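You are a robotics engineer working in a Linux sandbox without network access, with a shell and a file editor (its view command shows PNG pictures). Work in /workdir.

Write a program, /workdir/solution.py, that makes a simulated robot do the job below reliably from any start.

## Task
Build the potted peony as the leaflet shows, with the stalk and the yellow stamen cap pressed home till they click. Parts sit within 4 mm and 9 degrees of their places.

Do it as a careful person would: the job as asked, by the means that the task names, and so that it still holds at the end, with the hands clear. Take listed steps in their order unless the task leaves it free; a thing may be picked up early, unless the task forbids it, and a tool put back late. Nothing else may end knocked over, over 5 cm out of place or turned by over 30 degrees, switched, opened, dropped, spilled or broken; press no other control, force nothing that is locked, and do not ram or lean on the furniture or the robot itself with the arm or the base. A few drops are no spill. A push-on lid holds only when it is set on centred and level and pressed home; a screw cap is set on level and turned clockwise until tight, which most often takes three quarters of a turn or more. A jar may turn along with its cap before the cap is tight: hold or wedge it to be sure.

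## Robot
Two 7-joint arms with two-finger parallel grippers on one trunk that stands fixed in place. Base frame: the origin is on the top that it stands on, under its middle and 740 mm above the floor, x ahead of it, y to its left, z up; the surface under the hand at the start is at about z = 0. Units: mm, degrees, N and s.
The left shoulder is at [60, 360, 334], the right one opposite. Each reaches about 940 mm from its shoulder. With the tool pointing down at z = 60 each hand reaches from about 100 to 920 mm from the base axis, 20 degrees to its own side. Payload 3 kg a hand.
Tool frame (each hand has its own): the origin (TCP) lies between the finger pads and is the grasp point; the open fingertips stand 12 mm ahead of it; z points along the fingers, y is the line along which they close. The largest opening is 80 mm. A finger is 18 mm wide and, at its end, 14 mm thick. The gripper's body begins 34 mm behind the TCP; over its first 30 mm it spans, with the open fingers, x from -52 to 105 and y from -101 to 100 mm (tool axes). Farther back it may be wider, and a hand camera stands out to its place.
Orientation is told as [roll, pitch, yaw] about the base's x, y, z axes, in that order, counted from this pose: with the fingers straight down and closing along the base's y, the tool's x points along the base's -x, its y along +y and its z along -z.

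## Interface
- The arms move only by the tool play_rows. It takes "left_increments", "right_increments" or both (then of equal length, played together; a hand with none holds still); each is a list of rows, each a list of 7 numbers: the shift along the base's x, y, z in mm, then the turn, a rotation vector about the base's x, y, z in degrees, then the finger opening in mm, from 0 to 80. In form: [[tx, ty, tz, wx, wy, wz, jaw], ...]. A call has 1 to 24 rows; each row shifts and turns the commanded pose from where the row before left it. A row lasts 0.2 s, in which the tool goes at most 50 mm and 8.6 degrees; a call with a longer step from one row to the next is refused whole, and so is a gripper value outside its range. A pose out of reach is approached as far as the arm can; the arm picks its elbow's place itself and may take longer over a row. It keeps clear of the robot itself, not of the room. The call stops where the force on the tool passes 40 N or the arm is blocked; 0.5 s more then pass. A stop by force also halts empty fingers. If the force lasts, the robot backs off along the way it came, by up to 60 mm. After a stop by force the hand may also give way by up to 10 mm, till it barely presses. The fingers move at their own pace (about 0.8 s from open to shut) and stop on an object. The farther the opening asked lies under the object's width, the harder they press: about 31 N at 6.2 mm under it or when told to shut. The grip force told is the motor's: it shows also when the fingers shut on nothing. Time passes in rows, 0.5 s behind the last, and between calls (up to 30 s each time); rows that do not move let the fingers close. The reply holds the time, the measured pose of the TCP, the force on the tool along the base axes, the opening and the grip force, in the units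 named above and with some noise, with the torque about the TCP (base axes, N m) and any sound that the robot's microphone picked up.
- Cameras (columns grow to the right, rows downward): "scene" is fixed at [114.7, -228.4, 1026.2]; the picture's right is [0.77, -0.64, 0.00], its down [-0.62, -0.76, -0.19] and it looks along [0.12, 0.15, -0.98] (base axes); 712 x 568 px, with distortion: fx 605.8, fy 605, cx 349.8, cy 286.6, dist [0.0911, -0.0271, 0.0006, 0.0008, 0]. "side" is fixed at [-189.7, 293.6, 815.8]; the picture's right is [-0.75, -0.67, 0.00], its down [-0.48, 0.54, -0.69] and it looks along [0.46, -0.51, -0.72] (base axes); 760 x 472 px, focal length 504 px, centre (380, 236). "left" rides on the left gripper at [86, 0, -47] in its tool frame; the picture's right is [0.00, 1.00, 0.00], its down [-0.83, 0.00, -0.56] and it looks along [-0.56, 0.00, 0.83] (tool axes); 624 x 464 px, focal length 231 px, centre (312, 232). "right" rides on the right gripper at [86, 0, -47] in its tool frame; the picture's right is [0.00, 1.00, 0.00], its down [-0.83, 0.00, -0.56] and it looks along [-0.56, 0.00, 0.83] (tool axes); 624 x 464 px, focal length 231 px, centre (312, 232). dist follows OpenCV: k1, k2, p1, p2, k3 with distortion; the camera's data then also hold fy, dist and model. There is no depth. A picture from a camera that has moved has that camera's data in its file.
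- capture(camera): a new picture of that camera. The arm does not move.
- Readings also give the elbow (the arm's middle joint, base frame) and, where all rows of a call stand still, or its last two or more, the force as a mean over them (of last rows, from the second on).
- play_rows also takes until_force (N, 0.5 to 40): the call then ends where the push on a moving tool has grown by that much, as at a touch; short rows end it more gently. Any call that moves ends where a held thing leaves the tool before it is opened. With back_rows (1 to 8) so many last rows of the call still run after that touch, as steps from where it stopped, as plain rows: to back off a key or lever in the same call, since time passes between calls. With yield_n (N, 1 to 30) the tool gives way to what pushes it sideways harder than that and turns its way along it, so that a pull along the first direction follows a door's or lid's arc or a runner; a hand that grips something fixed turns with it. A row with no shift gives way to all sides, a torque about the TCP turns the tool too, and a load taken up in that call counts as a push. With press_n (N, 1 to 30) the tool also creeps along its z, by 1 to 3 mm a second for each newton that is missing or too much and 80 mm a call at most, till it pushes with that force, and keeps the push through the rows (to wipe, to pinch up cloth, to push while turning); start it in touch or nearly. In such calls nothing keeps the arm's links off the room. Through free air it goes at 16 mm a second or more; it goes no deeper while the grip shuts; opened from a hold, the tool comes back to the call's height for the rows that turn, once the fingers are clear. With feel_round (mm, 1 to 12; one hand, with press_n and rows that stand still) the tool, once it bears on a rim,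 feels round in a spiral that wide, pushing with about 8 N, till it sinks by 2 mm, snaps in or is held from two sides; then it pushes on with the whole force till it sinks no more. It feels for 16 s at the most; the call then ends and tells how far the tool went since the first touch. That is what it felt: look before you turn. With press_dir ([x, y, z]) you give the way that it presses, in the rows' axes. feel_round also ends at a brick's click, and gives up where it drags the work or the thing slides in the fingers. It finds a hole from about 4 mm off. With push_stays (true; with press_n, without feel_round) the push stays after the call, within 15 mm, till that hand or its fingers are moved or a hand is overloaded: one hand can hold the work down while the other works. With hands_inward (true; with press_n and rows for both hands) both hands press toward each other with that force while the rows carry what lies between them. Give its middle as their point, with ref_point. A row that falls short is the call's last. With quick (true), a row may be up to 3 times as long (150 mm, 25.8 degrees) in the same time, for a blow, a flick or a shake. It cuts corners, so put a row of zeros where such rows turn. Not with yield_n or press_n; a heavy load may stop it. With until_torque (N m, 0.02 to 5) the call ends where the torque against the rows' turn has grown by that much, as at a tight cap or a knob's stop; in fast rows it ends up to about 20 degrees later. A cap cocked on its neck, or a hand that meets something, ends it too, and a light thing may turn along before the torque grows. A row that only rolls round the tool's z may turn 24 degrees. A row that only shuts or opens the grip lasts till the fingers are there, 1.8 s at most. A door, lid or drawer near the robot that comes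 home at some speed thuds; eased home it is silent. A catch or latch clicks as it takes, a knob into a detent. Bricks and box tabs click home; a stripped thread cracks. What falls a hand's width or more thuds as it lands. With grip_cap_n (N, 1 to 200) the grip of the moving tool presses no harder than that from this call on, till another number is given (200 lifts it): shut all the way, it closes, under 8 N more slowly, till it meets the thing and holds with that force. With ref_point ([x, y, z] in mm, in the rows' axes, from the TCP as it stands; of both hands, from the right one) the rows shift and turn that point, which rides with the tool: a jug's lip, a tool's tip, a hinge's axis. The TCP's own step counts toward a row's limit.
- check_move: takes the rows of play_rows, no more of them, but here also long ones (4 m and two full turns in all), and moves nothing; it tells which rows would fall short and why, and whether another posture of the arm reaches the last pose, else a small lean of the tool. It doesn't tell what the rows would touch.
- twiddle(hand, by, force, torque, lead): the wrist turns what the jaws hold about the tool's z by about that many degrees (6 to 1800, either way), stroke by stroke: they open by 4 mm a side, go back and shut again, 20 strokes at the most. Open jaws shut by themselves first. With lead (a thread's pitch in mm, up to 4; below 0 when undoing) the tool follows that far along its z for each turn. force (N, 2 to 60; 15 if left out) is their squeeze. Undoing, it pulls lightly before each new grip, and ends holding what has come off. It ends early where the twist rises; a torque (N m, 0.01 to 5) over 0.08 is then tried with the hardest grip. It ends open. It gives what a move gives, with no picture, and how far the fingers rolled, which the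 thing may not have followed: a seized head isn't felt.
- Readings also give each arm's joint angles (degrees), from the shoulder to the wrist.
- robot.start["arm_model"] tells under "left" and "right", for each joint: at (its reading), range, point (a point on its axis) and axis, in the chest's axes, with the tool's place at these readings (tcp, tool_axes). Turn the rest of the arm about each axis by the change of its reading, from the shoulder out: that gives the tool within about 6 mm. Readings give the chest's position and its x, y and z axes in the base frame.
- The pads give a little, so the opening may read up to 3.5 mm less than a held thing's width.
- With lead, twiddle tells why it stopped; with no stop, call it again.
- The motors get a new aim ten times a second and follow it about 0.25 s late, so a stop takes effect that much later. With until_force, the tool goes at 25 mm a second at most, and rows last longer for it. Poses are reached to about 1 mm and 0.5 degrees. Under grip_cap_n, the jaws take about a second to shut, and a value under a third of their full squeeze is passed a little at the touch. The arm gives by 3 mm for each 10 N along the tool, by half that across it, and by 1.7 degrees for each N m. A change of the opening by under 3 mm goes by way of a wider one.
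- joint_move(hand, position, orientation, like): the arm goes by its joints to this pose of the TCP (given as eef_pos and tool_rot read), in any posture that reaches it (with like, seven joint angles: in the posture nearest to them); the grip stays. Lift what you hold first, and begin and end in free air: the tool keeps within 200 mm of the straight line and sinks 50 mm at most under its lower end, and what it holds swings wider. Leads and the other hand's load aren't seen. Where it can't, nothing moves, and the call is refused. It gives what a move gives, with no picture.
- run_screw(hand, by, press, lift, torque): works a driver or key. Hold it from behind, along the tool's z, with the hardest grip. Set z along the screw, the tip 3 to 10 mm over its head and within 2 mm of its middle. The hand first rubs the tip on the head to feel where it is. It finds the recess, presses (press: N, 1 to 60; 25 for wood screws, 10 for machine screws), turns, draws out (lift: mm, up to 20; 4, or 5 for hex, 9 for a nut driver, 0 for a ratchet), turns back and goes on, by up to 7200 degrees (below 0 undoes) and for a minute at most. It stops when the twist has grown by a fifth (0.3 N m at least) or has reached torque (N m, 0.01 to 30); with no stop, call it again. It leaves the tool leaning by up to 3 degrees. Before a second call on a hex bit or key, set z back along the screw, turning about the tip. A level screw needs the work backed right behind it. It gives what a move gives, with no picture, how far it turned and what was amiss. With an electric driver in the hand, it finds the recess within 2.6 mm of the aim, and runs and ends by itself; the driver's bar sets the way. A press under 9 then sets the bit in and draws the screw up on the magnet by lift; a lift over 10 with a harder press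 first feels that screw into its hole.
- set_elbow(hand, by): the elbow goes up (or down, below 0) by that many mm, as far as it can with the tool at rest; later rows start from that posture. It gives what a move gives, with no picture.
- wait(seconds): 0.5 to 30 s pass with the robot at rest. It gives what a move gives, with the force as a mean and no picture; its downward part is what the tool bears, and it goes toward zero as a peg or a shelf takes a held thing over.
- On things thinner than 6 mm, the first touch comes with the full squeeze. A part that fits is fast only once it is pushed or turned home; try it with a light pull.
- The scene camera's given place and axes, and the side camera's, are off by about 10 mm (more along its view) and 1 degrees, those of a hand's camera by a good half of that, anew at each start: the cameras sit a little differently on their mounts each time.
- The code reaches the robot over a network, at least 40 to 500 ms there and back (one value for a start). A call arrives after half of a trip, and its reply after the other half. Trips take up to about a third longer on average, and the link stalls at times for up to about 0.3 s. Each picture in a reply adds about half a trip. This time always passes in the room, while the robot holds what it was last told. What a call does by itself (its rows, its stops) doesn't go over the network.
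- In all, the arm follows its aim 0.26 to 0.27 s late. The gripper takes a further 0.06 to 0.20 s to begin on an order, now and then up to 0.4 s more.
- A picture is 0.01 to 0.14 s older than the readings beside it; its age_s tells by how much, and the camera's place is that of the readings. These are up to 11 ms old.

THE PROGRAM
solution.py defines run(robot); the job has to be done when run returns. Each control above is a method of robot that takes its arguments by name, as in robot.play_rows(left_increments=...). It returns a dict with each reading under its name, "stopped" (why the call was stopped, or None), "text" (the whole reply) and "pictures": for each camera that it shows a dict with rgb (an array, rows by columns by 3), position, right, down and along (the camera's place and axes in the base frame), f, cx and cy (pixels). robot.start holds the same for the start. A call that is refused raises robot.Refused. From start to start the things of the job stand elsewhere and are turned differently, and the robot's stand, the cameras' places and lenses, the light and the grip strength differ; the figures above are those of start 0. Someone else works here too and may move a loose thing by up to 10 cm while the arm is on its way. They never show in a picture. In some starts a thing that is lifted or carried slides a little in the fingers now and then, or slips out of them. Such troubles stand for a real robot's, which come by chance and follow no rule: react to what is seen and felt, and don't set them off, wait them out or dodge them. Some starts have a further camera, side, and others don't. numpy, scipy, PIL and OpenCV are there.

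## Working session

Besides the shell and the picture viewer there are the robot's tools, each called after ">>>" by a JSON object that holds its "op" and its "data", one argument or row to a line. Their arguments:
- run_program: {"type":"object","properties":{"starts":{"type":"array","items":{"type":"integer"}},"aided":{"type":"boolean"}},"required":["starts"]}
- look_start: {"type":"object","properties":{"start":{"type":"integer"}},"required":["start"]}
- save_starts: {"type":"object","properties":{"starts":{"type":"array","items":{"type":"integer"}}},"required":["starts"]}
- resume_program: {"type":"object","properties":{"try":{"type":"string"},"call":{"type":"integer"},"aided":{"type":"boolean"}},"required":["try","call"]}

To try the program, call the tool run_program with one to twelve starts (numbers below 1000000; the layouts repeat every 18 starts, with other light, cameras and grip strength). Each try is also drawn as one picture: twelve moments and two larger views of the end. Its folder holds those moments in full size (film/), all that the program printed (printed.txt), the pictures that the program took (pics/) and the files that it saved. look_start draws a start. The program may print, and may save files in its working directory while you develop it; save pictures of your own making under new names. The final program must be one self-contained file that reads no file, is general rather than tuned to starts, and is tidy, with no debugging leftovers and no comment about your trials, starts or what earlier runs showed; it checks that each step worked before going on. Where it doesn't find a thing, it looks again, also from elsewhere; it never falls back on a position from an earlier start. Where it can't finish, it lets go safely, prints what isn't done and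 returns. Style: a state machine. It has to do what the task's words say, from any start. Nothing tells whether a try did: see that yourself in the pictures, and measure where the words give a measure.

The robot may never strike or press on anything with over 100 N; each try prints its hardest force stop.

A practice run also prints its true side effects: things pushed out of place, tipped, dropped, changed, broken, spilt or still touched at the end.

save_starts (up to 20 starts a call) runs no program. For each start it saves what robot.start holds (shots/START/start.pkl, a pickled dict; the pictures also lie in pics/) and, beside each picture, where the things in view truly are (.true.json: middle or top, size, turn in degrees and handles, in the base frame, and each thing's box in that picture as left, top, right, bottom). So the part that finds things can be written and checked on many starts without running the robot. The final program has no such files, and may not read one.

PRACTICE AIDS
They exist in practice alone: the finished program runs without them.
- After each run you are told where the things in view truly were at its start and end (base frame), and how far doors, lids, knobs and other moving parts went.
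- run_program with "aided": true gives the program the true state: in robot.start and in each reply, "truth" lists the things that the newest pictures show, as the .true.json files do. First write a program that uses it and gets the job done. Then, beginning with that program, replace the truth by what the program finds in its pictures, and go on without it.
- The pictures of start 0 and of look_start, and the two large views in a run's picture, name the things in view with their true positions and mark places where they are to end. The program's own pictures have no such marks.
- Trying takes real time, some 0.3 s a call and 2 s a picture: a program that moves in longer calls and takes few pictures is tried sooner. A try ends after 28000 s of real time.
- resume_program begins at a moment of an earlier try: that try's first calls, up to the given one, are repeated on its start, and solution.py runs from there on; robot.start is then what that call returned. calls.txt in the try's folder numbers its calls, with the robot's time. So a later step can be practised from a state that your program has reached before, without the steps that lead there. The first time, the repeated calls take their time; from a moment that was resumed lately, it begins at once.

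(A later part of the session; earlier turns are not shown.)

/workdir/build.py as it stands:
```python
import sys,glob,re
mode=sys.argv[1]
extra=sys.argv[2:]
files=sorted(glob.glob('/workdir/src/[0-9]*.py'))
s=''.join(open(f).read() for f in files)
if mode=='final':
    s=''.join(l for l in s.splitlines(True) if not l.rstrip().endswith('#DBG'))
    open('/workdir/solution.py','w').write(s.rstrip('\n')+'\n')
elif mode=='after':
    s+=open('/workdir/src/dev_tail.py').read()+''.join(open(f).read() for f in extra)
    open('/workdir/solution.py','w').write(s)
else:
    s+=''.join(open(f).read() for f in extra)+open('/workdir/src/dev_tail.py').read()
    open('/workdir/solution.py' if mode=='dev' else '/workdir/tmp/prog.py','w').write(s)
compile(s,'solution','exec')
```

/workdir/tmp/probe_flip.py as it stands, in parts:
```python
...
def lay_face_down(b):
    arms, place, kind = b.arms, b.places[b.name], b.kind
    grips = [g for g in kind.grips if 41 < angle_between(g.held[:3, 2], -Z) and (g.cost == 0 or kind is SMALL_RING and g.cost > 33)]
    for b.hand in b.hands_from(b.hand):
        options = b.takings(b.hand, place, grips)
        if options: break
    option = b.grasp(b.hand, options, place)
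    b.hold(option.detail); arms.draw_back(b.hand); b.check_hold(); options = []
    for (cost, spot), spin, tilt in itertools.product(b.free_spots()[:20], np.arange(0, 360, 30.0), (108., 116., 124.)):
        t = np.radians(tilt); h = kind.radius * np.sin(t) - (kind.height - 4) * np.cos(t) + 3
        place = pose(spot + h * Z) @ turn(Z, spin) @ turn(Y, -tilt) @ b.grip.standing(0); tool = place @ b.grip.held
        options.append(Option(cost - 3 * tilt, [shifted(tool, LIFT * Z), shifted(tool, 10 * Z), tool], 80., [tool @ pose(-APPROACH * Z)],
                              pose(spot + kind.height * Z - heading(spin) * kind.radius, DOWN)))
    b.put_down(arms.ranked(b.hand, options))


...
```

>>> {"op": "run_program", "data": {
  "starts": [1,3,7]
}}

```text
start 1: the program ran to its end; ended at 173 s after 106 calls; force stops 0; side effects: none; picture: runs/047_start1/film.png
truly, at the start (base frame, mm): weighted pot middle [254.0, 36.0, 41.0], turned -171.0 degrees; large leaf spray middle [381.0, 230.0, 18.0], turned -90.0 degrees; stem sleeve middle [218.0, -42.0, 21.0], turned 80.0 degrees; small leaf spray middle [165.0, 265.0, 18.0], turned -173.0 degrees; stem sleeve middle [272.0, 313.0, 21.0], turned 41.0 degrees; calyx middle [158.0, 148.0, 9.0], turned 170.0 degrees; large petal ring middle [385.0, -90.0, 24.0], turned -90.0 degrees; medium petal ring middle [210.0, -182.0, 24.0], turned -162.0 degrees; small petal ring middle [96.0, 10.0, 14.0], turned 5.0 degrees; flower stalk middle [429.0, -199.0, 113.0], turned -90.0 degrees; stamen cap middle [338.0, 51.0, 18.0], turned 17.0 degrees; leaflet middle [575.0, 50.0, 133.0], turned -90.0 degrees; folded teal t-shirt middle [400.0, 465.0, 31.0], turned -89.0 degrees; folded teal t-shirt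 middle [410.0, 469.0, 10.0], turned -91.0 degrees; peony board middle [315.0, 50.0, 18.0], turned -90.0 degrees; teal t-shirt middle [443.0, -422.0, 26.0]
truly, at the end (base frame, mm): weighted pot middle [254.0, 36.0, 41.0], turned -171.0 degrees; large leaf spray middle [381.0, 230.0, 18.0], turned -90.0 degrees; stem sleeve middle [218.0, -42.0, 21.0], turned 80.0 degrees; small leaf spray middle [165.0, 265.0, 18.0], turned -173.0 degrees; stem sleeve middle [272.0, 313.0, 21.0], turned 41.0 degrees; calyx middle [158.0, 148.0, 9.0], turned 170.0 degrees; large petal ring middle [385.0, -90.0, 24.0], turned -90.0 degrees; medium petal ring middle [210.0, -182.0, 24.0], turned -162.0 degrees; small petal ring middle [96.0, 10.0, 14.0], turned 5.0 degrees; flower stalk middle [429.0, -199.0, 113.0], turned -90.0 degrees; stamen cap middle [338.0, 51.0, 18.0], turned 17.0 degrees; teal t-shirt middle [443.0, -422.0, 26.0]; folded teal t-shirt middle [400.0, 465.0, 31.0], turned -89.0 degrees; shirt basket middle [445.0, -430.0, 30.0], turned -90.0 degrees; folded teal t-shirt middle [410.0, 469.0, 10.0], turned -91.0 degrees
[0 c0] get_bearings ['pot'] left s1 cpu 1
[8.6 c7] mat 0.28 [312.5  40.    0. ] z[0. 0. 1.] 0.00
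[70.8 c59] calibration 5217 0.57 [ 1.62  0.26  2.13 -1.29  0.16  0.26  5.54 -4.84  9.23  1.07  0.35  0.44]
[70.8 c59] mat 0.38 [315.  50.   0.] z[0. 0. 1.] 0.00
[70.8 c59]   spot green 44 0.88 [252.  36.]
[70.8 c59]   spot green 71.50 0.92 [380. 248.]
[70.8 c59]   spot pale 52.50 0.89 [386. -90.]
[70.8 c59]   spot green 52 0.90 [176. 268.]
[70.8 c59]   spot pink 42.75 0.90 [ 208. -184.]
[70.8 c59]   spot green 4 0.28 None
[70.8 c59]   spot pink 27.75 0.92 [100.  10.]
[70.8 c59]   spot green 26.60 0.45 [160. 146.]
[70.8 c59]   spot yellow 8 0.99 [338.  52.]
[70.8 c59]   spot green 7 0.96 [272. 314.]
[70.8 c59]   spot green 7 0.93 [218. -42.]
[70.8 c59] find ['pot'] left s2 cpu 29
[111.0 c68]   fit [19, 20] [1.06 1.12] [72. 72.] [265. 265. 265. 265.] [254.1  35.6   7.8] z[0.001 0.004 1.   ]
[111.0 c68] find ['small petal ring'] left s3 cpu 30
[121.6 c77]   fit [21, 22] [1.1  1.14] [69. 69.] [184. 183. 181. 184.] [96.1 10.8 -0.2] z[0.002 0.003 1.   ]
[121.6 c77]   fit [21, 22] [1.16 0.4 ] [57. 57.] [-14.  58. -10.  46.] [97.9 10.7 19.3] z[ 0.015 -0.134 -0.991]
[130.0 c80] RESULT no setup no free way for the arm
[130.0 c80] recover ['small petal ring'] right s4 cpu 34
[130.0 c80] find ['small petal ring'] right s5 cpu 34
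[146.1 c91]   fit [23, 24] [1.15 1.17] [69. 69.] [181. 181. 180. 179.] [96.1 10.8  0.1] z[0.009 0.007 1.   ]
[146.1 c91]   fit [23, 24] [0.39 1.15] [57. 57.] [ 0. -4. 43. 15.] [96.5 12.4 19.1] z[ 0.016 -0.076 -0.997]
[153.8 c94] RESULT no setup no free way for the arm
[153.8 c94] recover ['small petal ring'] right s6 cpu 37
[153.8 c94] find ['small petal ring'] right s7 cpu 37
[165.4 c103]   fit [25, 26] [1.15 1.16] [69. 69.] [183. 185. 183. 183.] [96.1 10.7 -0.1] z[0.01  0.006 1.   ]
[165.4 c103]   fit [25, 26] [0.93 0.15] [57. 57.] [ 4. 24. 22. 21.] [95.8  5.2 28. ] z[ 0.001 -0.189 -0.982]
[172.9 c106] RESULT no setup no free way for the arm
[172.9 c106] recover ['small petal ring'] right s8 cpu 41

start 3: the program ran to its end; ended at 254 s after 148 calls; force stops 0; side effects: none; picture: runs/047_start3/film.png
truly, at the start (base frame, mm): weighted pot middle [311.0, 105.0, 41.0], turned -172.0 degrees; large leaf spray middle [453.0, 312.0, 18.0], turned -173.0 degrees; stem sleeve middle [482.0, 166.0, 21.0], turned -20.0 degrees; small leaf spray middle [145.0, 196.0, 10.0], turned -132.0 degrees; stem sleeve middle [272.0, 194.0, 21.0], turned -108.0 degrees; calyx middle [323.0, 303.0, 15.0], turned -20.0 degrees; large petal ring middle [435.0, -40.0, 24.0], turned -90.0 degrees; medium petal ring middle [373.0, -171.0, 24.0], turned 55.0 degrees; small petal ring middle [251.0, -130.0, 22.0], turned -30.0 degrees; flower stalk middle [482.0, -151.0, 113.0], turned -90.0 degrees; stamen cap middle [555.0, -171.0, 10.0], turned 139.0 degrees; leaflet middle [625.0, 100.0, 133.0], turned -90.0 degrees; teal t-shirt middle [493.0, -372.0, 26.0]; shirt basket middle [495.0, -380.0, 30.0], turned -90.0 degrees; peony board middle [365.0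, 100.0, 18.0], turned -90.0 degrees
truly, at the end (base frame, mm): weighted pot middle [311.0, 105.0, 41.0], turned -172.0 degrees; large leaf spray middle [453.0, 312.0, 18.0], turned -173.0 degrees; stem sleeve middle [482.0, 166.0, 21.0], turned -20.0 degrees; small leaf spray middle [145.0, 196.0, 10.0], turned -132.0 degrees; stem sleeve middle [272.0, 194.0, 21.0], turned -108.0 degrees; calyx middle [323.0, 303.0, 15.0], turned -20.0 degrees; large petal ring middle [435.0, -40.0, 24.0], turned -90.0 degrees; medium petal ring middle [373.0, -171.0, 24.0], turned 55.0 degrees; small petal ring middle [269.0, -100.0, 22.0], turned -31.0 degrees; flower stalk middle [482.0, -151.0, 113.0], turned -90.0 degrees; stamen cap middle [555.0, -171.0, 10.0], turned 139.0 degrees; teal t-shirt middle [493.0, -372.0, 26.0]; shirt basket middle [495.0, -380.0, 30.0], turned -90.0 degrees; folded teal t-shirt middle [450.0, 515.0, 31.0], turned -89.0 degrees; folded teal t-shirt middle [460.0, 519.0, 10.0], turned -91.0 degrees
0
[72.7 c57]   spot green 44 0.87 [308. 104.]
[72.7 c57]   spot green 71.50 0.93 [468. 316.]
[72.7 c57]   spot pale 52.50 0.87 [436. -40.]
[72.7 c57]   spot green 52 0.86 [156. 202.]
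[72.7 c57]   spot pink 42.75 0.90 [ 374. -174.]
[72.7 c57]   spot green 4 0.28 None
[72.7 c57]   spot pink 27.75 0.83 [ 252. -130.]
[72.7 c57]   spot green 26.60 0.86 [322. 304.]
[72.7 c57]   spot yellow 8 0.99 [ 554. -170.]
[72.7 c57]   spot green 7 0.96 [482. 166.]
[72.7 c57]   spot green 7 0.85 [272. 194.]
[72.7 c57] find ['pot'] left s2 cpu 31
[112.0 c65]   fit [19, 20] [0.92 0.94] [72. 72.] [274. 274. 274. 274.] [311.3 104.9   7.6] z[-0.004  0.003  1.   ]
[112.0 c65] find ['small petal ring'] left s3 cpu 32
[126.2 c73]   fit [21, 22] [0.83 0.99] [69. 69.] [180. 179. 178. 178.] [ 251.8 -130.1    8.1] z[-0.    -0.003  1.   ]
[126.2 c73]   fit [21, 22] [0.82 1.04] [57. 57.] [56. 56. 57. 55.] [ 251.8 -130.1   24. ] z[-0.116  0.038 -0.992]
[135.0 c78]   still at [0.76] [189] [0. 0. 0.]
[144.2 c84]   shut 53.40 53.50 [-0.44  0.06 -0.9 ] 51.00
[146.9 c86] RESULT no setup no free way for the arm
[146.9 c86] recover ['small petal ring'] right s4 cpu 36
[146.9 c86] deliver ['small petal ring'] right s5 cpu 36
[146.9 c86] move_aside ['small petal ring'] right s6 cpu 36
[155.4 c91] find ['small petal ring'] right s7 cpu 37
[164.9 c98]   fit [24, 25] [0.99 1.03] [69. 69.] [195. 193. 196. 195.] [268.7 -99.5   8.3] z[0.006 0.005 1.   ]
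[164.9 c98]   fit [24, 25] [0.98 1.05] [57. 57.] [61. 64. 61. 61.] [268.7 -99.6  24.3] z[ 0.14   0.092 -0.986]
[182.1 c106]   still at [0.76] [189] [0. 0. 0.]
[189.1 c110]   shut 54.10 53.50 [ 0.39 -0.14 -0.4 ] 51.00
[191.8 c112] RESULT no setup no free way for the arm
[191.8 c112] recover ['small petal ring'] right s8 cpu 41
[191.8 c112] deliver ['small petal ring'] right s9 cpu 41
[191.8 c112] move_aside ['small petal ring'] right s10 cpu 41
[200.9 c117] find ['small petal ring'] right s11 cpu 42
[210.2 c124]   fit [27, 28] [0.98 0.95] [69. 69.] [187. 187. 188. 187.] [269.6 -99.3   7.9] z[-0.002 -0.014  1.   ]
[210.2 c124]   fit [27, 28] [1.01 0.97] [57. 57.] [64. 65. 64. 64.] [269.5 -99.6  24. ] z[ 0.038 -0.015 -0.999]
[227.2 c132]   still at [0.75] [189] [0. 0. 0.]
[235.8 c138]   shut 52.90 53.50 [-0.25 -0.34  0.3 ] 51.00
[238.5 c140] RESULT no setup no free way for the arm
[238.5 c140] recover ['small petal ring'] right s12 cpu 46
[238.5 c140] deliver ['small petal ring'] right s13 cpu 46
[238.5 c140] move_aside ['small petal ring'] right s14 cpu 46

start 7: the program ran to its end; ended at 224 s after 121 calls; force stops 0; side effects: none; picture: runs/047_start7/film.png
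truly, at the start (base frame, mm): weighted pot middle [213.0, -67.0, 40.0], turned -167.0 degrees; large leaf spray middle [431.0, 180.0, 18.0], turned -90.0 degrees; stem sleeve middle [287.0, 100.0, 21.0], turned 21.0 degrees; small leaf spray middle [258.0, 280.0, 12.0], turned -94.0 degrees; stem sleeve middle [191.0, 110.0, 13.0], turned 54.0 degrees; calyx middle [434.0, 2.0, 15.0], turned 94.0 degrees; large petal ring middle [435.0, -140.0, 24.0], turned -90.0 degrees; medium petal ring middle [272.0, -276.0, 24.0], turned -34.0 degrees; small petal ring middle [149.0, 180.0, 14.0], turned 148.0 degrees; flower stalk middle [481.0, -251.0, 113.0], turned -90.0 degrees; stamen cap middle [306.0, -146.0, 18.0], turned 43.0 degrees; leaflet middle [625.0, 0.0, 133.0], turned -90.0 degrees; teal t-shirt middle [493.0, -472.0, 26.0]; shirt basket middle [495.0, -480.0, 30.0], turned -90.0 degrees; folded teal t-shirt middle [450.0, 415.0, 31.0], turned -89.0 degrees
truly, at the end (base frame, mm): weighted pot middle [247.0, -46.0, 41.0], turned -169.0 degrees; large leaf spray middle [431.0, 180.0, 18.0], turned -90.0 degrees; stem sleeve middle [287.0, 100.0, 21.0], turned 21.0 degrees; small leaf spray middle [258.0, 280.0, 12.0], turned -94.0 degrees; stem sleeve middle [191.0, 110.0, 13.0], turned 54.0 degrees; calyx middle [434.0, 2.0, 15.0], turned 94.0 degrees; large petal ring middle [435.0, -140.0, 24.0], turned -90.0 degrees; medium petal ring middle [272.0, -276.0, 24.0], turned -34.0 degrees; small petal ring middle [149.0, 180.0, 14.0], turned 148.0 degrees; flower stalk middle [481.0, -251.0, 113.0], turned -90.0 degrees; stamen cap middle [306.0, -146.0, 18.0], turned 43.0 degrees; folded teal t-shirt middle [450.0, 415.0, 31.0], turned -89.0 degrees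; teal t-shirt middle [493.0, -472.0, 26.0]; folded teal t-shirt middle [460.0, 419.0, 10.0], turned -91.0 degrees; shirt basket middle [495.0, -480.0, 30.0], turned -90.0 degrees
[0 c0] get_bearings ['pot'] left s1 cpu 1
[5.9 c6] mat 0.25 [360.   -2.5   0. ] z[0. 0. 1.] 0.00
[72.5 c57] calibration 7803 0.46 [-2.7  -3.83 -5.66  0.95 -0.48 -0.12  3.16 -3.54 -1.7  -1.32  0.04 -0.26]
[72.5 c57] mat 0.39 [365.   0.   0.] z[0. 0. 1.] 0.00
[72.5 c57]   spot green 44 0.71 [204. -68.]
[72.5 c57]   spot green 71.50 0.92 [430. 196.]
[72.5 c57]   spot pale 52.50 0.84 [ 436. -142.]
[72.5 c57]   spot green 52 0.80 [258. 288.]
[72.5 c57]   spot pink 42.75 0.89 [ 272. -278.]
[72.5 c57]   spot green 4 0.28 None
[72.5 c57]   spot pink 27.75 0.87 [152. 176.]
[72.5 c57]   spot green 26.60 0.93 [434.   0.]
[72.5 c57]   spot yellow 8 0.98 [ 306. -146.]
[72.5 c57]   spot green 7 0.86 [288. 100.]
[72.5 c57]   spot green 7 0.85 [192. 110.]
[72.5 c57] find ['pot'] left s2 cpu 33
[119.0 c66]   fit [19, 20] [1.14 1.02] [72. 72.] [281. 278. 279. 278.] [221.4 -67.3   8.1] z[-0.243  0.003  0.97 ]
[119.0 c66] level_pot ['pot'] right s3 cpu 34
[137.0 c75]   pushed pot [24.17 19.85  0.  ] [-0.13  0.12  0.01] [-2.3, -1.4, 0.6]
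[139.9 c77] find ['pot'] right s4 cpu 35
[150.5 c84]   fit [21, 22] [1.06 0.84] [72. 72.] [252. 252. 252. 251.] [246.9 -46.4   7.9] z[-0.003 -0.003  1.   ]
[150.5 c84] find ['small petal ring'] right s5 cpu 36
[172.6 c96]   fit [23, 24] [1.1  1.08] [69. 69.] [180. 179. 178. 179.] [148.3 180.2  -0.3] z[-0.008 -0.013  1.   ]
[172.6 c96]   fit [23, 24] [0.06 0.81] [57. 57.] [ -8. -11.  -3.   7.] [141.7 181.4  28. ] z[ 0.117  0.305 -0.945]
[180.7 c98] RESULT no setup no free way for the arm
[180.7 c98] recover ['small petal ring'] right s6 cpu 39
[180.7 c98] find ['small petal ring'] right s7 cpu 39
[194.6 c108]   fit [25, 26] [1.11 0.96] [69. 69.] [166. 166. 167. 166.] [148.  180.1   0.2] z[ 0.003 -0.003  1.   ]
[194.6 c108]   fit [25, 26] [1.12 0.45] [57. 57.] [54. 47. 54. 45.] [148.6 178.4  19.6] z[ 0.155  0.146 -0.977]
[202.7 c110] RESULT no setup no free way for the arm
[202.7 c110] recover ['small petal ring'] right s8 cpu 42
[202.7 c110] find ['small petal ring'] right s9 cpu 42
[215.8 c119]   fit [27, 28] [1.1  0.96] [69. 69.] [167. 167. 167. 167.] [148.1 180.4  -0.5] z[ 0.003 -0.024  1.   ]
[215.8 c119]   fit [27, 28] [1.09 0.56] [57. 57.] [43. 26. 44. 46.] [148.6 179.   17.3] z[-0.205  0.152 -0.967]
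[223.7 c121] RESULT no setup no free way for the arm
[223.7 c121] recover ['small petal ring'] right s10 cpu 45
```

```bash
cd /workdir && sed -i 's/(108., 116., 124.)):/(116., 124.)):/; s/\* np.cos(t) + 3$/* np.cos(t) + 62 + 1.8 * (tilt - 116)/' tmp/probe_flip.py && grep -n "np.cos(t)" tmp/probe_flip.py && python3 build.py after tmp/probe_flip.py
```

```text
21:        t = np.radians(tilt); h = kind.radius * np.sin(t) - (kind.height - 4) * np.cos(t) + 62 + 1.8 * (tilt - 116)
```

>>> {"op": "run_program", "data": {
  "starts": [3,39]
}}

```text
start 3: the program ran to its end; ended at 603 s after 339 calls; force stops 0; side effects: none; picture: runs/048_start3/film.png
truly, at the start (base frame, mm): weighted pot middle [311.0, 105.0, 41.0], turned -172.0 degrees; large leaf spray middle [453.0, 312.0, 18.0], turned -173.0 degrees; stem sleeve middle [482.0, 166.0, 21.0], turned -20.0 degrees; small leaf spray middle [145.0, 196.0, 10.0], turned -132.0 degrees; stem sleeve middle [272.0, 194.0, 21.0], turned -108.0 degrees; calyx middle [323.0, 303.0, 15.0], turned -20.0 degrees; large petal ring middle [435.0, -40.0, 24.0], turned -90.0 degrees; medium petal ring middle [373.0, -171.0, 24.0], turned 55.0 degrees; small petal ring middle [251.0, -130.0, 22.0], turned -30.0 degrees; flower stalk middle [482.0, -151.0, 113.0], turned -90.0 degrees; stamen cap middle [555.0, -171.0, 10.0], turned 139.0 degrees; leaflet middle [625.0, 100.0, 133.0], turned -90.0 degrees; teal t-shirt middle [493.0, -372.0, 26.0]; shirt basket middle [495.0, -380.0, 30.0], turned -90.0 degrees; peony board middle [365.0, 100.0, 18.0], turned -90.0 degrees
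truly, at the end (base frame, mm): weighted pot middle [311.0, 105.0, 41.0], turned -172.0 degrees; large leaf spray middle [453.0, 312.0, 18.0], turned -173.0 degrees; stem sleeve middle [482.0, 166.0, 21.0], turned -20.0 degrees; small leaf spray middle [145.0, 196.0, 10.0], turned -132.0 degrees; stem sleeve middle [272.0, 194.0, 21.0], turned -108.0 degrees; calyx middle [323.0, 303.0, 15.0], turned -20.0 degrees; large petal ring middle [435.0, -40.0, 24.0], turned -90.0 degrees; medium petal ring middle [373.0, -171.0, 24.0], turned 55.0 degrees; small petal ring middle [270.0, -100.0, 22.0], turned 6.0 degrees; flower stalk middle [482.0, -151.0, 113.0], turned -90.0 degrees; stamen cap middle [555.0, -171.0, 10.0], turned 139.0 degrees; teal t-shirt middle [493.0, -372.0, 26.0]; shirt basket middle [495.0, -380.0, 30.0], turned -90.0 degrees; folded teal t-shirt middle [450.0, 515.0, 31.0], turned -89.0 degrees; folded teal t-shirt middle [460.0, 519.0, 10.0], turned -91.0 degrees
 -20. -25.] [294.1 -58.   15.7] z[-0.287 -0.466  0.837]
[343.4 c191]   fit [35, 36] [1.03 1.11] [57. 57.] [144. 145. 144. 145.] [286.8 -67.6  35. ] z[-0.015  0.026 -1.   ]
[343.4 c191] pick ['small petal ring'] right s14 cpu 54
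[364.6 c202]   still at [0.79] [117] [0. 0. 0.]
[374.3 c207]   shut 55.90 53.50 [-0.81  1.14 -2.97] 1.73
[377.1 c209] deliver ['small petal ring'] right s15 cpu 54
[377.1 c209] hand_over ['small petal ring'] right s16 cpu 54
[394.3 c219]   fit [38, 39] [1.02 1.05] [69. 69.] [168. 168. 168. 168.] [450.   -1.9 399.1] z[0.005 1.    0.016]
[400.1 c223]   still at [0.79] [184] [ 0. -1.  0.]
[406.8 c227]   shut 53.70 53.50 [ 0.33  0.54 -0.52] 89.07
[412.6 c231] deliver ['small petal ring'] left s17 cpu 57
[412.6 c231] move_aside ['small petal ring'] left s18 cpu 57
[428.8 c239] RESULT small petal ring next_part 1
[428.8 c239] find ['small petal ring'] left s19 cpu 58
[446.9 c249]   fit [41, 42] [0.96 1.04] [69. 69.] [183. 184. 181. 183.] [ 269.8 -100.9    8.1] z[ 0.011 -0.002  1.   ]
[446.9 c249]   fit [41, 42] [0.92 0.97] [57. 57.] [64. 65. 67. 57.] [ 270.  -100.9   23.9] z[ 0.069 -0.142 -0.988]
[463.2 c256]   still at [0.79] [189] [0. 0. 0.]
[472.1 c262]   shut 54.60 53.50 [0.   1.21 0.6 ] 51.00
[477.1 c266] refused right [ 52.  25.   7. 124. -22.  91. -10.] [  52.   25.    4.  113.  -10.  115. -173.]
[490.9 c273] find ['small petal ring'] right s20 cpu 63
[504.3 c280]   fit [44, 45] [0.  0.8] [69. 69.] [-44. -43. -36. -35.] [296.1 -55.7  15.3] z[-0.401 -0.434  0.807]
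[504.3 c280]   fit [44, 45] [0.98 1.1 ] [57. 57.] [138. 138. 138. 138.] [287.9 -65.2  34.8] z[ 0.026 -0.022 -0.999]
[504.3 c280] pick ['small petal ring'] right s21 cpu 66
[525.5 c291]   still at [0.81] [117] [0. 0. 0.]
[535.9 c297]   shut 53.60 53.50 [ 0.76 -0.13 -2.17] 1.96
[538.5 c299] deliver ['small petal ring'] right s22 cpu 67
[538.5 c299] hand_over ['small petal ring'] right s23 cpu 67
[551.5 c307] refused left [  8. -34. -11. 142.  99.  59. -48.] [ 16.  18.  -6. 140. 122. 118. -55.]
[553.4 c309] refused left [ 12.  -8.  -9. 141. 111.  88. -51.] [ 16.  18.  -6. 140. 122. 118. -55.]
[557.2 c313]   fit [47, 48] [1.06 1.01] [69. 69.] [172. 172. 171. 172.] [449.4  -2.2 398.9] z[-0.005  1.     0.002]
[566.1 c318]   still at [0.75] [180] [0. 0. 0.]
[575.3 c324]   shut 53.80 53.50 [ 0.07 -0.05 -0.09] 89.88
[581.1 c328] deliver ['small petal ring'] left s24 cpu 70
[581.1 c328] move_aside ['small petal ring'] left s25 cpu 70
[597.5 c336] RESULT small petal ring next_part 1

start 39: the program ran to its end; ended at 548 s after 334 calls; force stops 0; side effects: none; picture: runs/048_start39/film.png
truly, at the start (base frame, mm): weighted pot middle [311.0, 105.0, 41.0], turned -172.0 degrees; large leaf spray middle [453.0, 312.0, 18.0], turned -173.0 degrees; stem sleeve middle [482.0, 166.0, 21.0], turned -20.0 degrees; small leaf spray middle [145.0, 196.0, 10.0], turned -132.0 degrees; stem sleeve middle [272.0, 194.0, 21.0], turned -108.0 degrees; calyx middle [323.0, 303.0, 15.0], turned -20.0 degrees; large petal ring middle [435.0, -40.0, 24.0], turned -90.0 degrees; medium petal ring middle [373.0, -170.0, 24.0], turned 55.0 degrees; small petal ring middle [251.0, -130.0, 22.0], turned -30.0 degrees; flower stalk middle [482.0, -151.0, 113.0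], turned -90.0 degrees; stamen cap middle [555.0, -170.0, 10.0], turned 139.0 degrees; teal t-shirt middle [493.0, -372.0, 26.0]; shirt basket middle [495.0, -380.0, 30.0], turned -90.0 degrees; leaflet middle [625.0, 100.0, 133.0], turned -90.0 degrees; folded teal t-shirt middle [450.0, 515.0, 31.0], turned -89.0 degrees; folded teal t-shirt middle [460.0, 520.0, 10.0], turned -91.0 degrees
truly, at the end (base frame, mm): weighted pot middle [311.0, 105.0, 41.0], turned -172.0 degrees; large leaf spray middle [453.0, 312.0, 18.0], turned -173.0 degrees; stem sleeve middle [482.0, 166.0, 21.0], turned -20.0 degrees; small leaf spray middle [145.0, 196.0, 10.0], turned -132.0 degrees; stem sleeve middle [272.0, 194.0, 21.0], turned -108.0 degrees; calyx middle [323.0, 303.0, 15.0], turned -20.0 degrees; large petal ring middle [435.0, -40.0, 24.0], turned -90.0 degrees; medium petal ring middle [373.0, -170.0, 24.0], turned 55.0 degrees; small petal ring middle [270.0, -99.0, 22.0], turned 164.0 degrees; flower stalk middle [482.0, -151.0, 113.0], turned -90.0 degrees; stamen cap middle [555.0, -170.0, 10.0], turned 139.0 degrees; teal t-shirt middle [493.0, -372.0, 26.0]; shirt basket middle [495.0, -380.0, 30.0], turned -90.0 degrees; folded teal t-shirt middle [450.0, 515.0, 31.0], turned -89.0 degrees; folded teal t-shirt middle [460.0, 520.0, 10.0], turned -91.0 degrees
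]   still at [0.76] [189] [0. 0. 0.]
[281.1 c173]   shut 53.80 53.50 [ 0.79 -0.35  0.4 ] 51.00
[297.3 c182] find ['small petal ring'] right s11 cpu 47
[309.7 c189]   fit [33, 34] [0.92 0.29] [69. 69.] [ -5.  -4.  -4. -29.] [291.6 -73.5  17.4] z[0.22  0.643 0.733]
[309.7 c189]   fit [33, 34] [1.12 1.13] [57. 57.] [139. 140. 140. 139.] [295.7 -61.5  34.2] z[ 0.03  -0.025 -0.999]
[309.7 c189] pick ['small petal ring'] right s12 cpu 50
[332.7 c201]   still at [0.76] [117] [1. 0. 0.]
[341.9 c207]   shut 55.80 53.50 [ 0.27  0.71 -2.26] 2.26
[344.3 c209] deliver ['small petal ring'] right s13 cpu 50
[344.3 c209] hand_over ['small petal ring'] right s14 cpu 50
[360.7 c219]   fit [36, 37] [1.1  1.05] [69. 69.] [172. 172. 172. 172.] [449.   -3.1 400.2] z[ 0.001  1.    -0.007]
[366.2 c223]   still at [0.69] [178] [ 1. -1.  0.]
[373.8 c229]   shut 53.20 53.50 [-0.23  1.07  0.79] 90.38
[379.1 c233] deliver ['small petal ring'] left s15 cpu 53
[379.1 c233] move_aside ['small petal ring'] left s16 cpu 53
[394.2 c241] RESULT small petal ring next_part 1
[394.2 c241] find ['small petal ring'] left s17 cpu 54
[409.9 c251]   fit [39, 40] [0.98 1.06] [69. 69.] [190. 191. 190. 189.] [270.5 -99.7   7.8] z[0.005 0.012 1.   ]
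[409.9 c251]   fit [39, 40] [1.   1.06] [57. 57.] [71. 73. 69. 70.] [270.6 -99.5  23.8] z[ 0.06  -0.069 -0.996]
[424.7 c259]   still at [0.76] [189] [0. 0. 0.]
[432.8 c265]   shut 54.10 53.50 [-0.02 -1.62 -0.9 ] 51.00
[449.1 c274] find ['small petal ring'] right s18 cpu 59
[461.1 c281]   fit [42, 43] [0.85 0.28] [69. 69.] [-34. -27. -36. -25.] [287.4 -74.5  18.8] z[0.436 0.592 0.678]
[461.1 c281]   fit [42, 43] [1.05 1.13] [57. 57.] [134. 134. 135. 135.] [295.2 -63.3  34.7] z[-0.013  0.023 -1.   ]
[461.1 c281] pick ['small petal ring'] right s19 cpu 62
[477.1 c289]   still at [0.77] [117] [0. 0. 0.]
[485.8 c294]   shut 55.60 53.50 [-1.28  0.18 -2.85] 1.50
[488.2 c296] deliver ['small petal ring'] right s20 cpu 62
[488.2 c296] hand_over ['small petal ring'] right s21 cpu 62
[501.1 c304] refused left [ 10. -11.  -1. 139.  81.  84. -99.] [  -5.    0.    1.  141.   97.  119. -171.]
[507.6 c309]   fit [45, 46] [1.08 1.07] [69. 69.] [167. 167. 168. 167.] [450.1  -1.9 399.1] z[0.005 1.    0.015]
[513.0 c313]   still at [0.75] [180] [0. 0. 0.]
[521.1 c319]   shut 53.00 53.50 [ 0.52 -0.3   0.47] 89.12
[526.6 c323] deliver ['small petal ring'] left s22 cpu 65
[526.6 c323] move_aside ['small petal ring'] left s23 cpu 65
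[541.4 c331] RESULT small petal ring next_part 1
```

```bash
cd /workdir && grep -h RESULT runs/048_*/printed.txt | cut -c1-70; sed -i 's/+ 62 + 1.8 \* (tilt - 116)/+ (62 + 1.8 * (tilt - 116) if kind is SMALL_RING else 32)/; s/^NAMES = .*/NAMES = ["medium petal ring"] * 2 + ["large petal ring"] * 2/' tmp/probe_flip.py && python3 build.py after tmp/probe_flip.py
```

```text
[255.0 c144] RESULT small petal ring next_part 1
[428.8 c239] RESULT small petal ring next_part 1
[597.5 c336] RESULT small petal ring next_part 1
[244.6 c150] RESULT small petal ring next_part 1
[394.2 c241] RESULT small petal ring next_part 1
[541.4 c331] RESULT small petal ring next_part 1
```

>>> {"op": "run_program", "data": {
  "starts": [3,39]
}}

```text
start 3: the program ran to its end; ended at 549 s after 291 calls; force stops 0; side effects: none; picture: runs/049_start3/film.png
truly, at the start (base frame, mm): weighted pot middle [311.0, 105.0, 41.0], turned -172.0 degrees; large leaf spray middle [453.0, 312.0, 18.0], turned -173.0 degrees; stem sleeve middle [482.0, 166.0, 21.0], turned -20.0 degrees; small leaf spray middle [145.0, 196.0, 10.0], turned -132.0 degrees; stem sleeve middle [272.0, 194.0, 21.0], turned -108.0 degrees; calyx middle [323.0, 303.0, 15.0], turned -20.0 degrees; large petal ring middle [435.0, -40.0, 24.0], turned -90.0 degrees; medium petal ring middle [373.0, -171.0, 24.0], turned 55.0 degrees; small petal ring middle [251.0, -130.0, 22.0], turned -30.0 degrees; flower stalk middle [482.0, -151.0, 113.0], turned -90.0 degrees; stamen cap middle [555.0, -171.0, 10.0], turned 139.0 degrees; leaflet middle [625.0, 100.0, 133.0], turned -90.0 degrees; teal t-shirt middle [493.0, -372.0, 26.0]; shirt basket middle [495.0, -380.0, 30.0], turned -90.0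 degrees; peony board middle [365.0, 100.0, 18.0], turned -90.0 degrees
truly, at the end (base frame, mm): weighted pot middle [311.0, 105.0, 41.0], turned -172.0 degrees; large leaf spray middle [453.0, 312.0, 18.0], turned -173.0 degrees; stem sleeve middle [482.0, 166.0, 21.0], turned -20.0 degrees; small leaf spray middle [145.0, 196.0, 10.0], turned -132.0 degrees; stem sleeve middle [272.0, 194.0, 21.0], turned -108.0 degrees; calyx middle [323.0, 303.0, 15.0], turned -20.0 degrees; large petal ring middle [435.0, -109.0, 25.0], turned 73.0 degrees; medium petal ring middle [269.0, 502.0, 16.0], turned 86.0 degrees; small petal ring middle [251.0, -130.0, 22.0], turned -30.0 degrees; flower stalk middle [482.0, -151.0, 113.0], turned -90.0 degrees; stamen cap middle [555.0, -171.0, 10.0], turned 139.0 degrees; teal t-shirt middle [493.0, -372.0, 26.0]; shirt basket middle [495.0, -380.0, 30.0], turned -90.0 degrees; folded teal t-shirt middle [450.0, 515.0, 31.0], turned -89.0 degrees; folded teal t-shirt middle [460.0, 519.0, 10.0], turned -91.0 degrees
2 -0.207  0.56 ]
[388.7 c203]   fit [38, 39] [0.12 0.11] [57. 57.] [-39. -39. -40. -41.] [407.3 -38.8  46.6] z[ 0.164 -0.287 -0.944]
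[388.7 c203]   spot pale 52.50 0.45 None
large petal ring it is not where it was seen
[388.7 c203] recover ['large petal ring'] right s13 cpu 64
[388.7 c203] find ['large petal ring'] right s14 cpu 64
[388.7 c203] survey ['large petal ring'] right s15 cpu 64
[428.9 c234]   spot green 44 0.87 [310. 106.]
[428.9 c234]   spot green 71.50 0.93 [470. 316.]
[428.9 c234]   spot pale 52.50 0.88 [ 354. -144.]
[428.9 c234]   spot green 52 0.87 [154. 202.]
[428.9 c234]   spot pink 42.75 0.81 [270. 498.]
[428.9 c234]   spot green 4 0.28 None
[428.9 c234]   spot pink 27.75 0.85 [ 252. -130.]
[428.9 c234]   spot green 26.60 0.87 [322. 304.]
[428.9 c234]   spot yellow 8 0.97 [ 554. -170.]
[428.9 c234]   spot green 7 0.96 [482. 166.]
[428.9 c234]   spot green 7 0.79 [272. 194.]
[428.9 c234] find ['large petal ring'] right s16 cpu 75
[452.2 c242]   fit [48, 49] [0.93 1.03] [69. 69.] [124. 123. 124. 125.] [ 352.4 -141.3    7.7] z[-0.001  0.017  1.   ]
[452.2 c242]   fit [48, 49] [0.89 1.07] [57. 57.] [25. 24. 20. 53.] [ 352.3 -141.    23.7] z[ 0.141 -0.086 -0.986]
[463.1 c245] RESULT not overturned
[463.1 c245] find ['large petal ring'] right s17 cpu 78
[480.6 c254]   fit [50, 51] [0.99 0.87] [69. 69.] [114. 115. 115. 115.] [ 352.2 -141.     8. ] z[-0.001 -0.001  1.   ]
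[480.6 c254]   fit [50, 51] [0.99 0.41] [57. 57.] [21. 23. 23. 20.] [ 351.4 -140.3   26.3] z[-0.184  0.026 -0.983]
[496.2 c261]   still at [0.5] [189] [0. 0. 0.]
[503.8 c266]   shut 13.20 11 [-0.52  0.54  2.  ] 31.00
[507.3 c269] refused right [ 38.  23.   1. 126.  -4.  62.  87.] [  56.   11.   15.  146.  -76.   84. -112.]
[521.2 c275] find ['large petal ring'] right s18 cpu 83
[529.2 c282]   fit [53, 54] [-0.01  0.48] [69. 69.] [-77. -43. -36. -39.] [341.6 -75.6  18.2] z[-0.184  0.73   0.659]
[529.2 c282]   fit [53, 54] [0.04 0.2 ] [57. 57.] [-39. -39. -41. -40.] [352.8 -60.5  28.6] z[ 0.278 -0.368 -0.887]
[529.2 c282]   spot pale 52.50 0.51 [ 432. -108.]
large petal ring it is not where it was seen
[529.2 c282] recover ['large petal ring'] right s19 cpu 87
[529.2 c282] find ['large petal ring'] right s20 cpu 87
[539.9 c288]   fit [55, 56] [1.06 0.98] [69. 69.] [125. 124. 121. 126.] [ 437.5 -112.1    9. ] z[-0.162  0.129  0.978]
[539.9 c288]   fit [55, 56] [1.02 0.87] [57. 57.] [59. 58. 58. 55.] [ 435.1 -110.1   24.8] z[-0.063  0.047 -0.997]
[548.6 c291] RESULT not overturned

start 39: the program ran to its end; ended at 461 s after 262 calls; force stops 0; side effects: none; picture: runs/049_start39/film.png
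truly, at the start (base frame, mm): weighted pot middle [311.0, 105.0, 41.0], turned -172.0 degrees; large leaf spray middle [453.0, 312.0, 18.0], turned -173.0 degrees; stem sleeve middle [482.0, 166.0, 21.0], turned -20.0 degrees; small leaf spray middle [145.0, 196.0, 10.0], turned -132.0 degrees; stem sleeve middle [272.0, 194.0, 21.0], turned -108.0 degrees; calyx middle [323.0, 303.0, 15.0], turned -20.0 degrees; large petal ring middle [435.0, -40.0, 24.0], turned -90.0 degrees; medium petal ring middle [373.0, -170.0, 24.0], turned 55.0 degrees; small petal ring middle [251.0, -130.0, 22.0], turned -30.0 degrees; flower stalk middle [482.0, -151.0, 113.0], turned -90.0 degrees; stamen cap middle [555.0, -170.0, 10.0], turned 139.0 degrees; teal t-shirt middle [493.0, -372.0, 26.0]; shirt basket middle [495.0, -380.0, 30.0], turned -90.0 degrees; leaflet middle [625.0, 100.0, 133.0], turned -90.0 degrees; folded teal t-shirt middle [450.0, 515.0, 31.0], turned -89.0 degrees; folded teal t-shirt middle [460.0, 520.0, 10.0], turned -91.0 degrees
truly, at the end (base frame, mm): weighted pot middle [311.0, 105.0, 41.0], turned -172.0 degrees; large leaf spray middle [453.0, 312.0, 18.0], turned -173.0 degrees; stem sleeve middle [482.0, 166.0, 21.0], turned -20.0 degrees; small leaf spray middle [145.0, 196.0, 10.0], turned -132.0 degrees; stem sleeve middle [272.0, 194.0, 21.0], turned -108.0 degrees; calyx middle [323.0, 303.0, 15.0], turned -20.0 degrees; large petal ring middle [439.0, -115.0, 28.0], turned 42.0 degrees; medium petal ring middle [295.0, -21.0, 28.0], turned 21.0 degrees; small petal ring middle [278.0, -70.0, 22.0], turned -38.0 degrees; flower stalk middle [484.0, -154.0, 113.0], turned -88.0 degrees; stamen cap middle [555.0, -170.0, 10.0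], turned 139.0 degrees; teal t-shirt middle [493.0, -372.0, 26.0]; shirt basket middle [495.0, -380.0, 30.0], turned -90.0 degrees; folded teal t-shirt middle [450.0, 515.0, 31.0], turned -89.0 degrees; folded teal t-shirt middle [460.0, 520.0, 10.0], turned -91.0 degrees
103. 121.] [294.5 -28.1  13.2] z[0.07  0.461 0.885]
[281.2 c160]   fit [33, 34] [1.09 0.7 ] [57. 57.] [37. 50. 38. 38.] [295.5 -20.6  27.5] z[ 0.054 -0.607 -0.793]
[289.1 c162] RESULT not overturned
[289.1 c162] find ['large petal ring'] right s11 cpu 56
[303.3 c171]   fit [35, 36] [0.96 0.93] [69. 69.] [112. 113. 113. 114.] [435.1 -39.7   7.9] z[-0.024 -0.003  1.   ]
[303.3 c171]   fit [35, 36] [0.45 0.95] [57. 57.] [15. 18. 20. 16.] [435.5 -39.9  25.5] z[ 0.172  0.056 -0.984]
[322.4 c180]   still at [0.51] [189] [0. 0. 0.]
[330.0 c186]   shut 13.30 11 [0.75 0.77 1.5 ] 31.00
[345.6 c194] find ['large petal ring'] right s12 cpu 61
[355.0 c201]   fit [38, 39] [0.22 0.1 ] [69. 28.] [-76. -64. -61. -53.] [399.3 -16.    6.5] z[0.898 0.066 0.435]
[355.0 c201]   fit [38, 39] [0.22 0.13] [57. 57.] [-34. -34. -36. -34.] [427.7 -13.5  39.9] z[-0.386  0.027 -0.922]
[355.0 c201]   spot pale 52.50 0.64 [ 430. -110.]
large petal ring it is not where it was seen
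[355.0 c201] recover ['large petal ring'] right s13 cpu 64
[355.0 c201] find ['large petal ring'] right s14 cpu 64
[365.1 c208]   fit [40, 41] [0.97 0.99] [69. 69.] [117. 116. 117.  96.] [ 431.2 -114.1    8.9] z[-0.154  0.039  0.987]
[365.1 c208]   fit [40, 41] [0.92 1.  ] [57. 57.] [36. 52. 38. 43.] [ 429.  -113.3   24.7] z[-0.038 -0.142 -0.989]
[375.0 c212] RESULT not overturned
[375.0 c212] find ['large petal ring'] right s15 cpu 66
[390.4 c221]   fit [42, 43] [0.86 0.86] [69. 69.] [111. 106. 114. 116.] [ 430.8 -114.2    8.9] z[-0.128  0.042  0.991]
[390.4 c221]   fit [42, 43] [0.87 0.81] [57. 57.] [10. 15. 42. 13.] [ 428.6 -113.5   24.9] z[ 0.187 -0.037 -0.982]
[407.4 c230]   still at [0.47] [189] [0. 0. 0.]
[414.7 c236]   shut 14.00 11 [0.08 0.51 2.04] 30.32
[431.2 c244] find ['large petal ring'] right s16 cpu 70
[440.6 c251]   fit [45, 46] [0.26 0.2 ] [69. 28.] [-48. -59. -64. -65.] [400.  -13.2   8. ] z[ 0.895 -0.019  0.445]
[440.6 c251]   fit [45, 46] [0.23 0.14] [57. 57.] [-32. -33. -35. -34.] [427.1 -13.1  39.3] z[-0.386 -0.012 -0.922]
[440.6 c251]   spot pale 52.50 0.57 [ 442. -110.]
large petal ring it is not where it was seen
[440.6 c251] recover ['large petal ring'] right s17 cpu 74
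[440.6 c251] find ['large petal ring'] right s18 cpu 74
[451.7 c258]   fit [47, 48] [0.92 0.89] [57. 69.] [97. 92. 93. 93.] [ 442.6 -118.8   12.6] z[-0.251  0.193  0.948]
[451.7 c258]   fit [47, 48] [0.92 0.91] [57. 57.] [40. 41. 34. 41.] [ 438.5 -115.8   27.8] z[ 0.236 -0.087 -0.968]
[451.7 c258] RESULT not overturned
```

```bash
cd /workdir && grep -h "RESULT\|STOPPED\|hand_over" runs/049_*/printed.txt | cut -c1-110; sed -i 's/if kind is SMALL_RING else 32)/if kind is SMALL_RING else 3 if kind is LARGE_RING else 9)/; s/(116., 124.)):/(108., 112.)):/; s/tool\], 80., \[tool/tool], 30., [tool/' tmp/probe_flip.py && python3 build.py after tmp/probe_flip.py
```

```text
[209.0 c113] RESULT not overturned
[314.9 c166] RESULT not overturned
[463.1 c245] RESULT not overturned
[548.6 c291] RESULT not overturned
[203.8 c117] RESULT not overturned
[289.1 c162] RESULT not overturned
[375.0 c212] RESULT not overturned
[451.7 c258] RESULT not overturned
```

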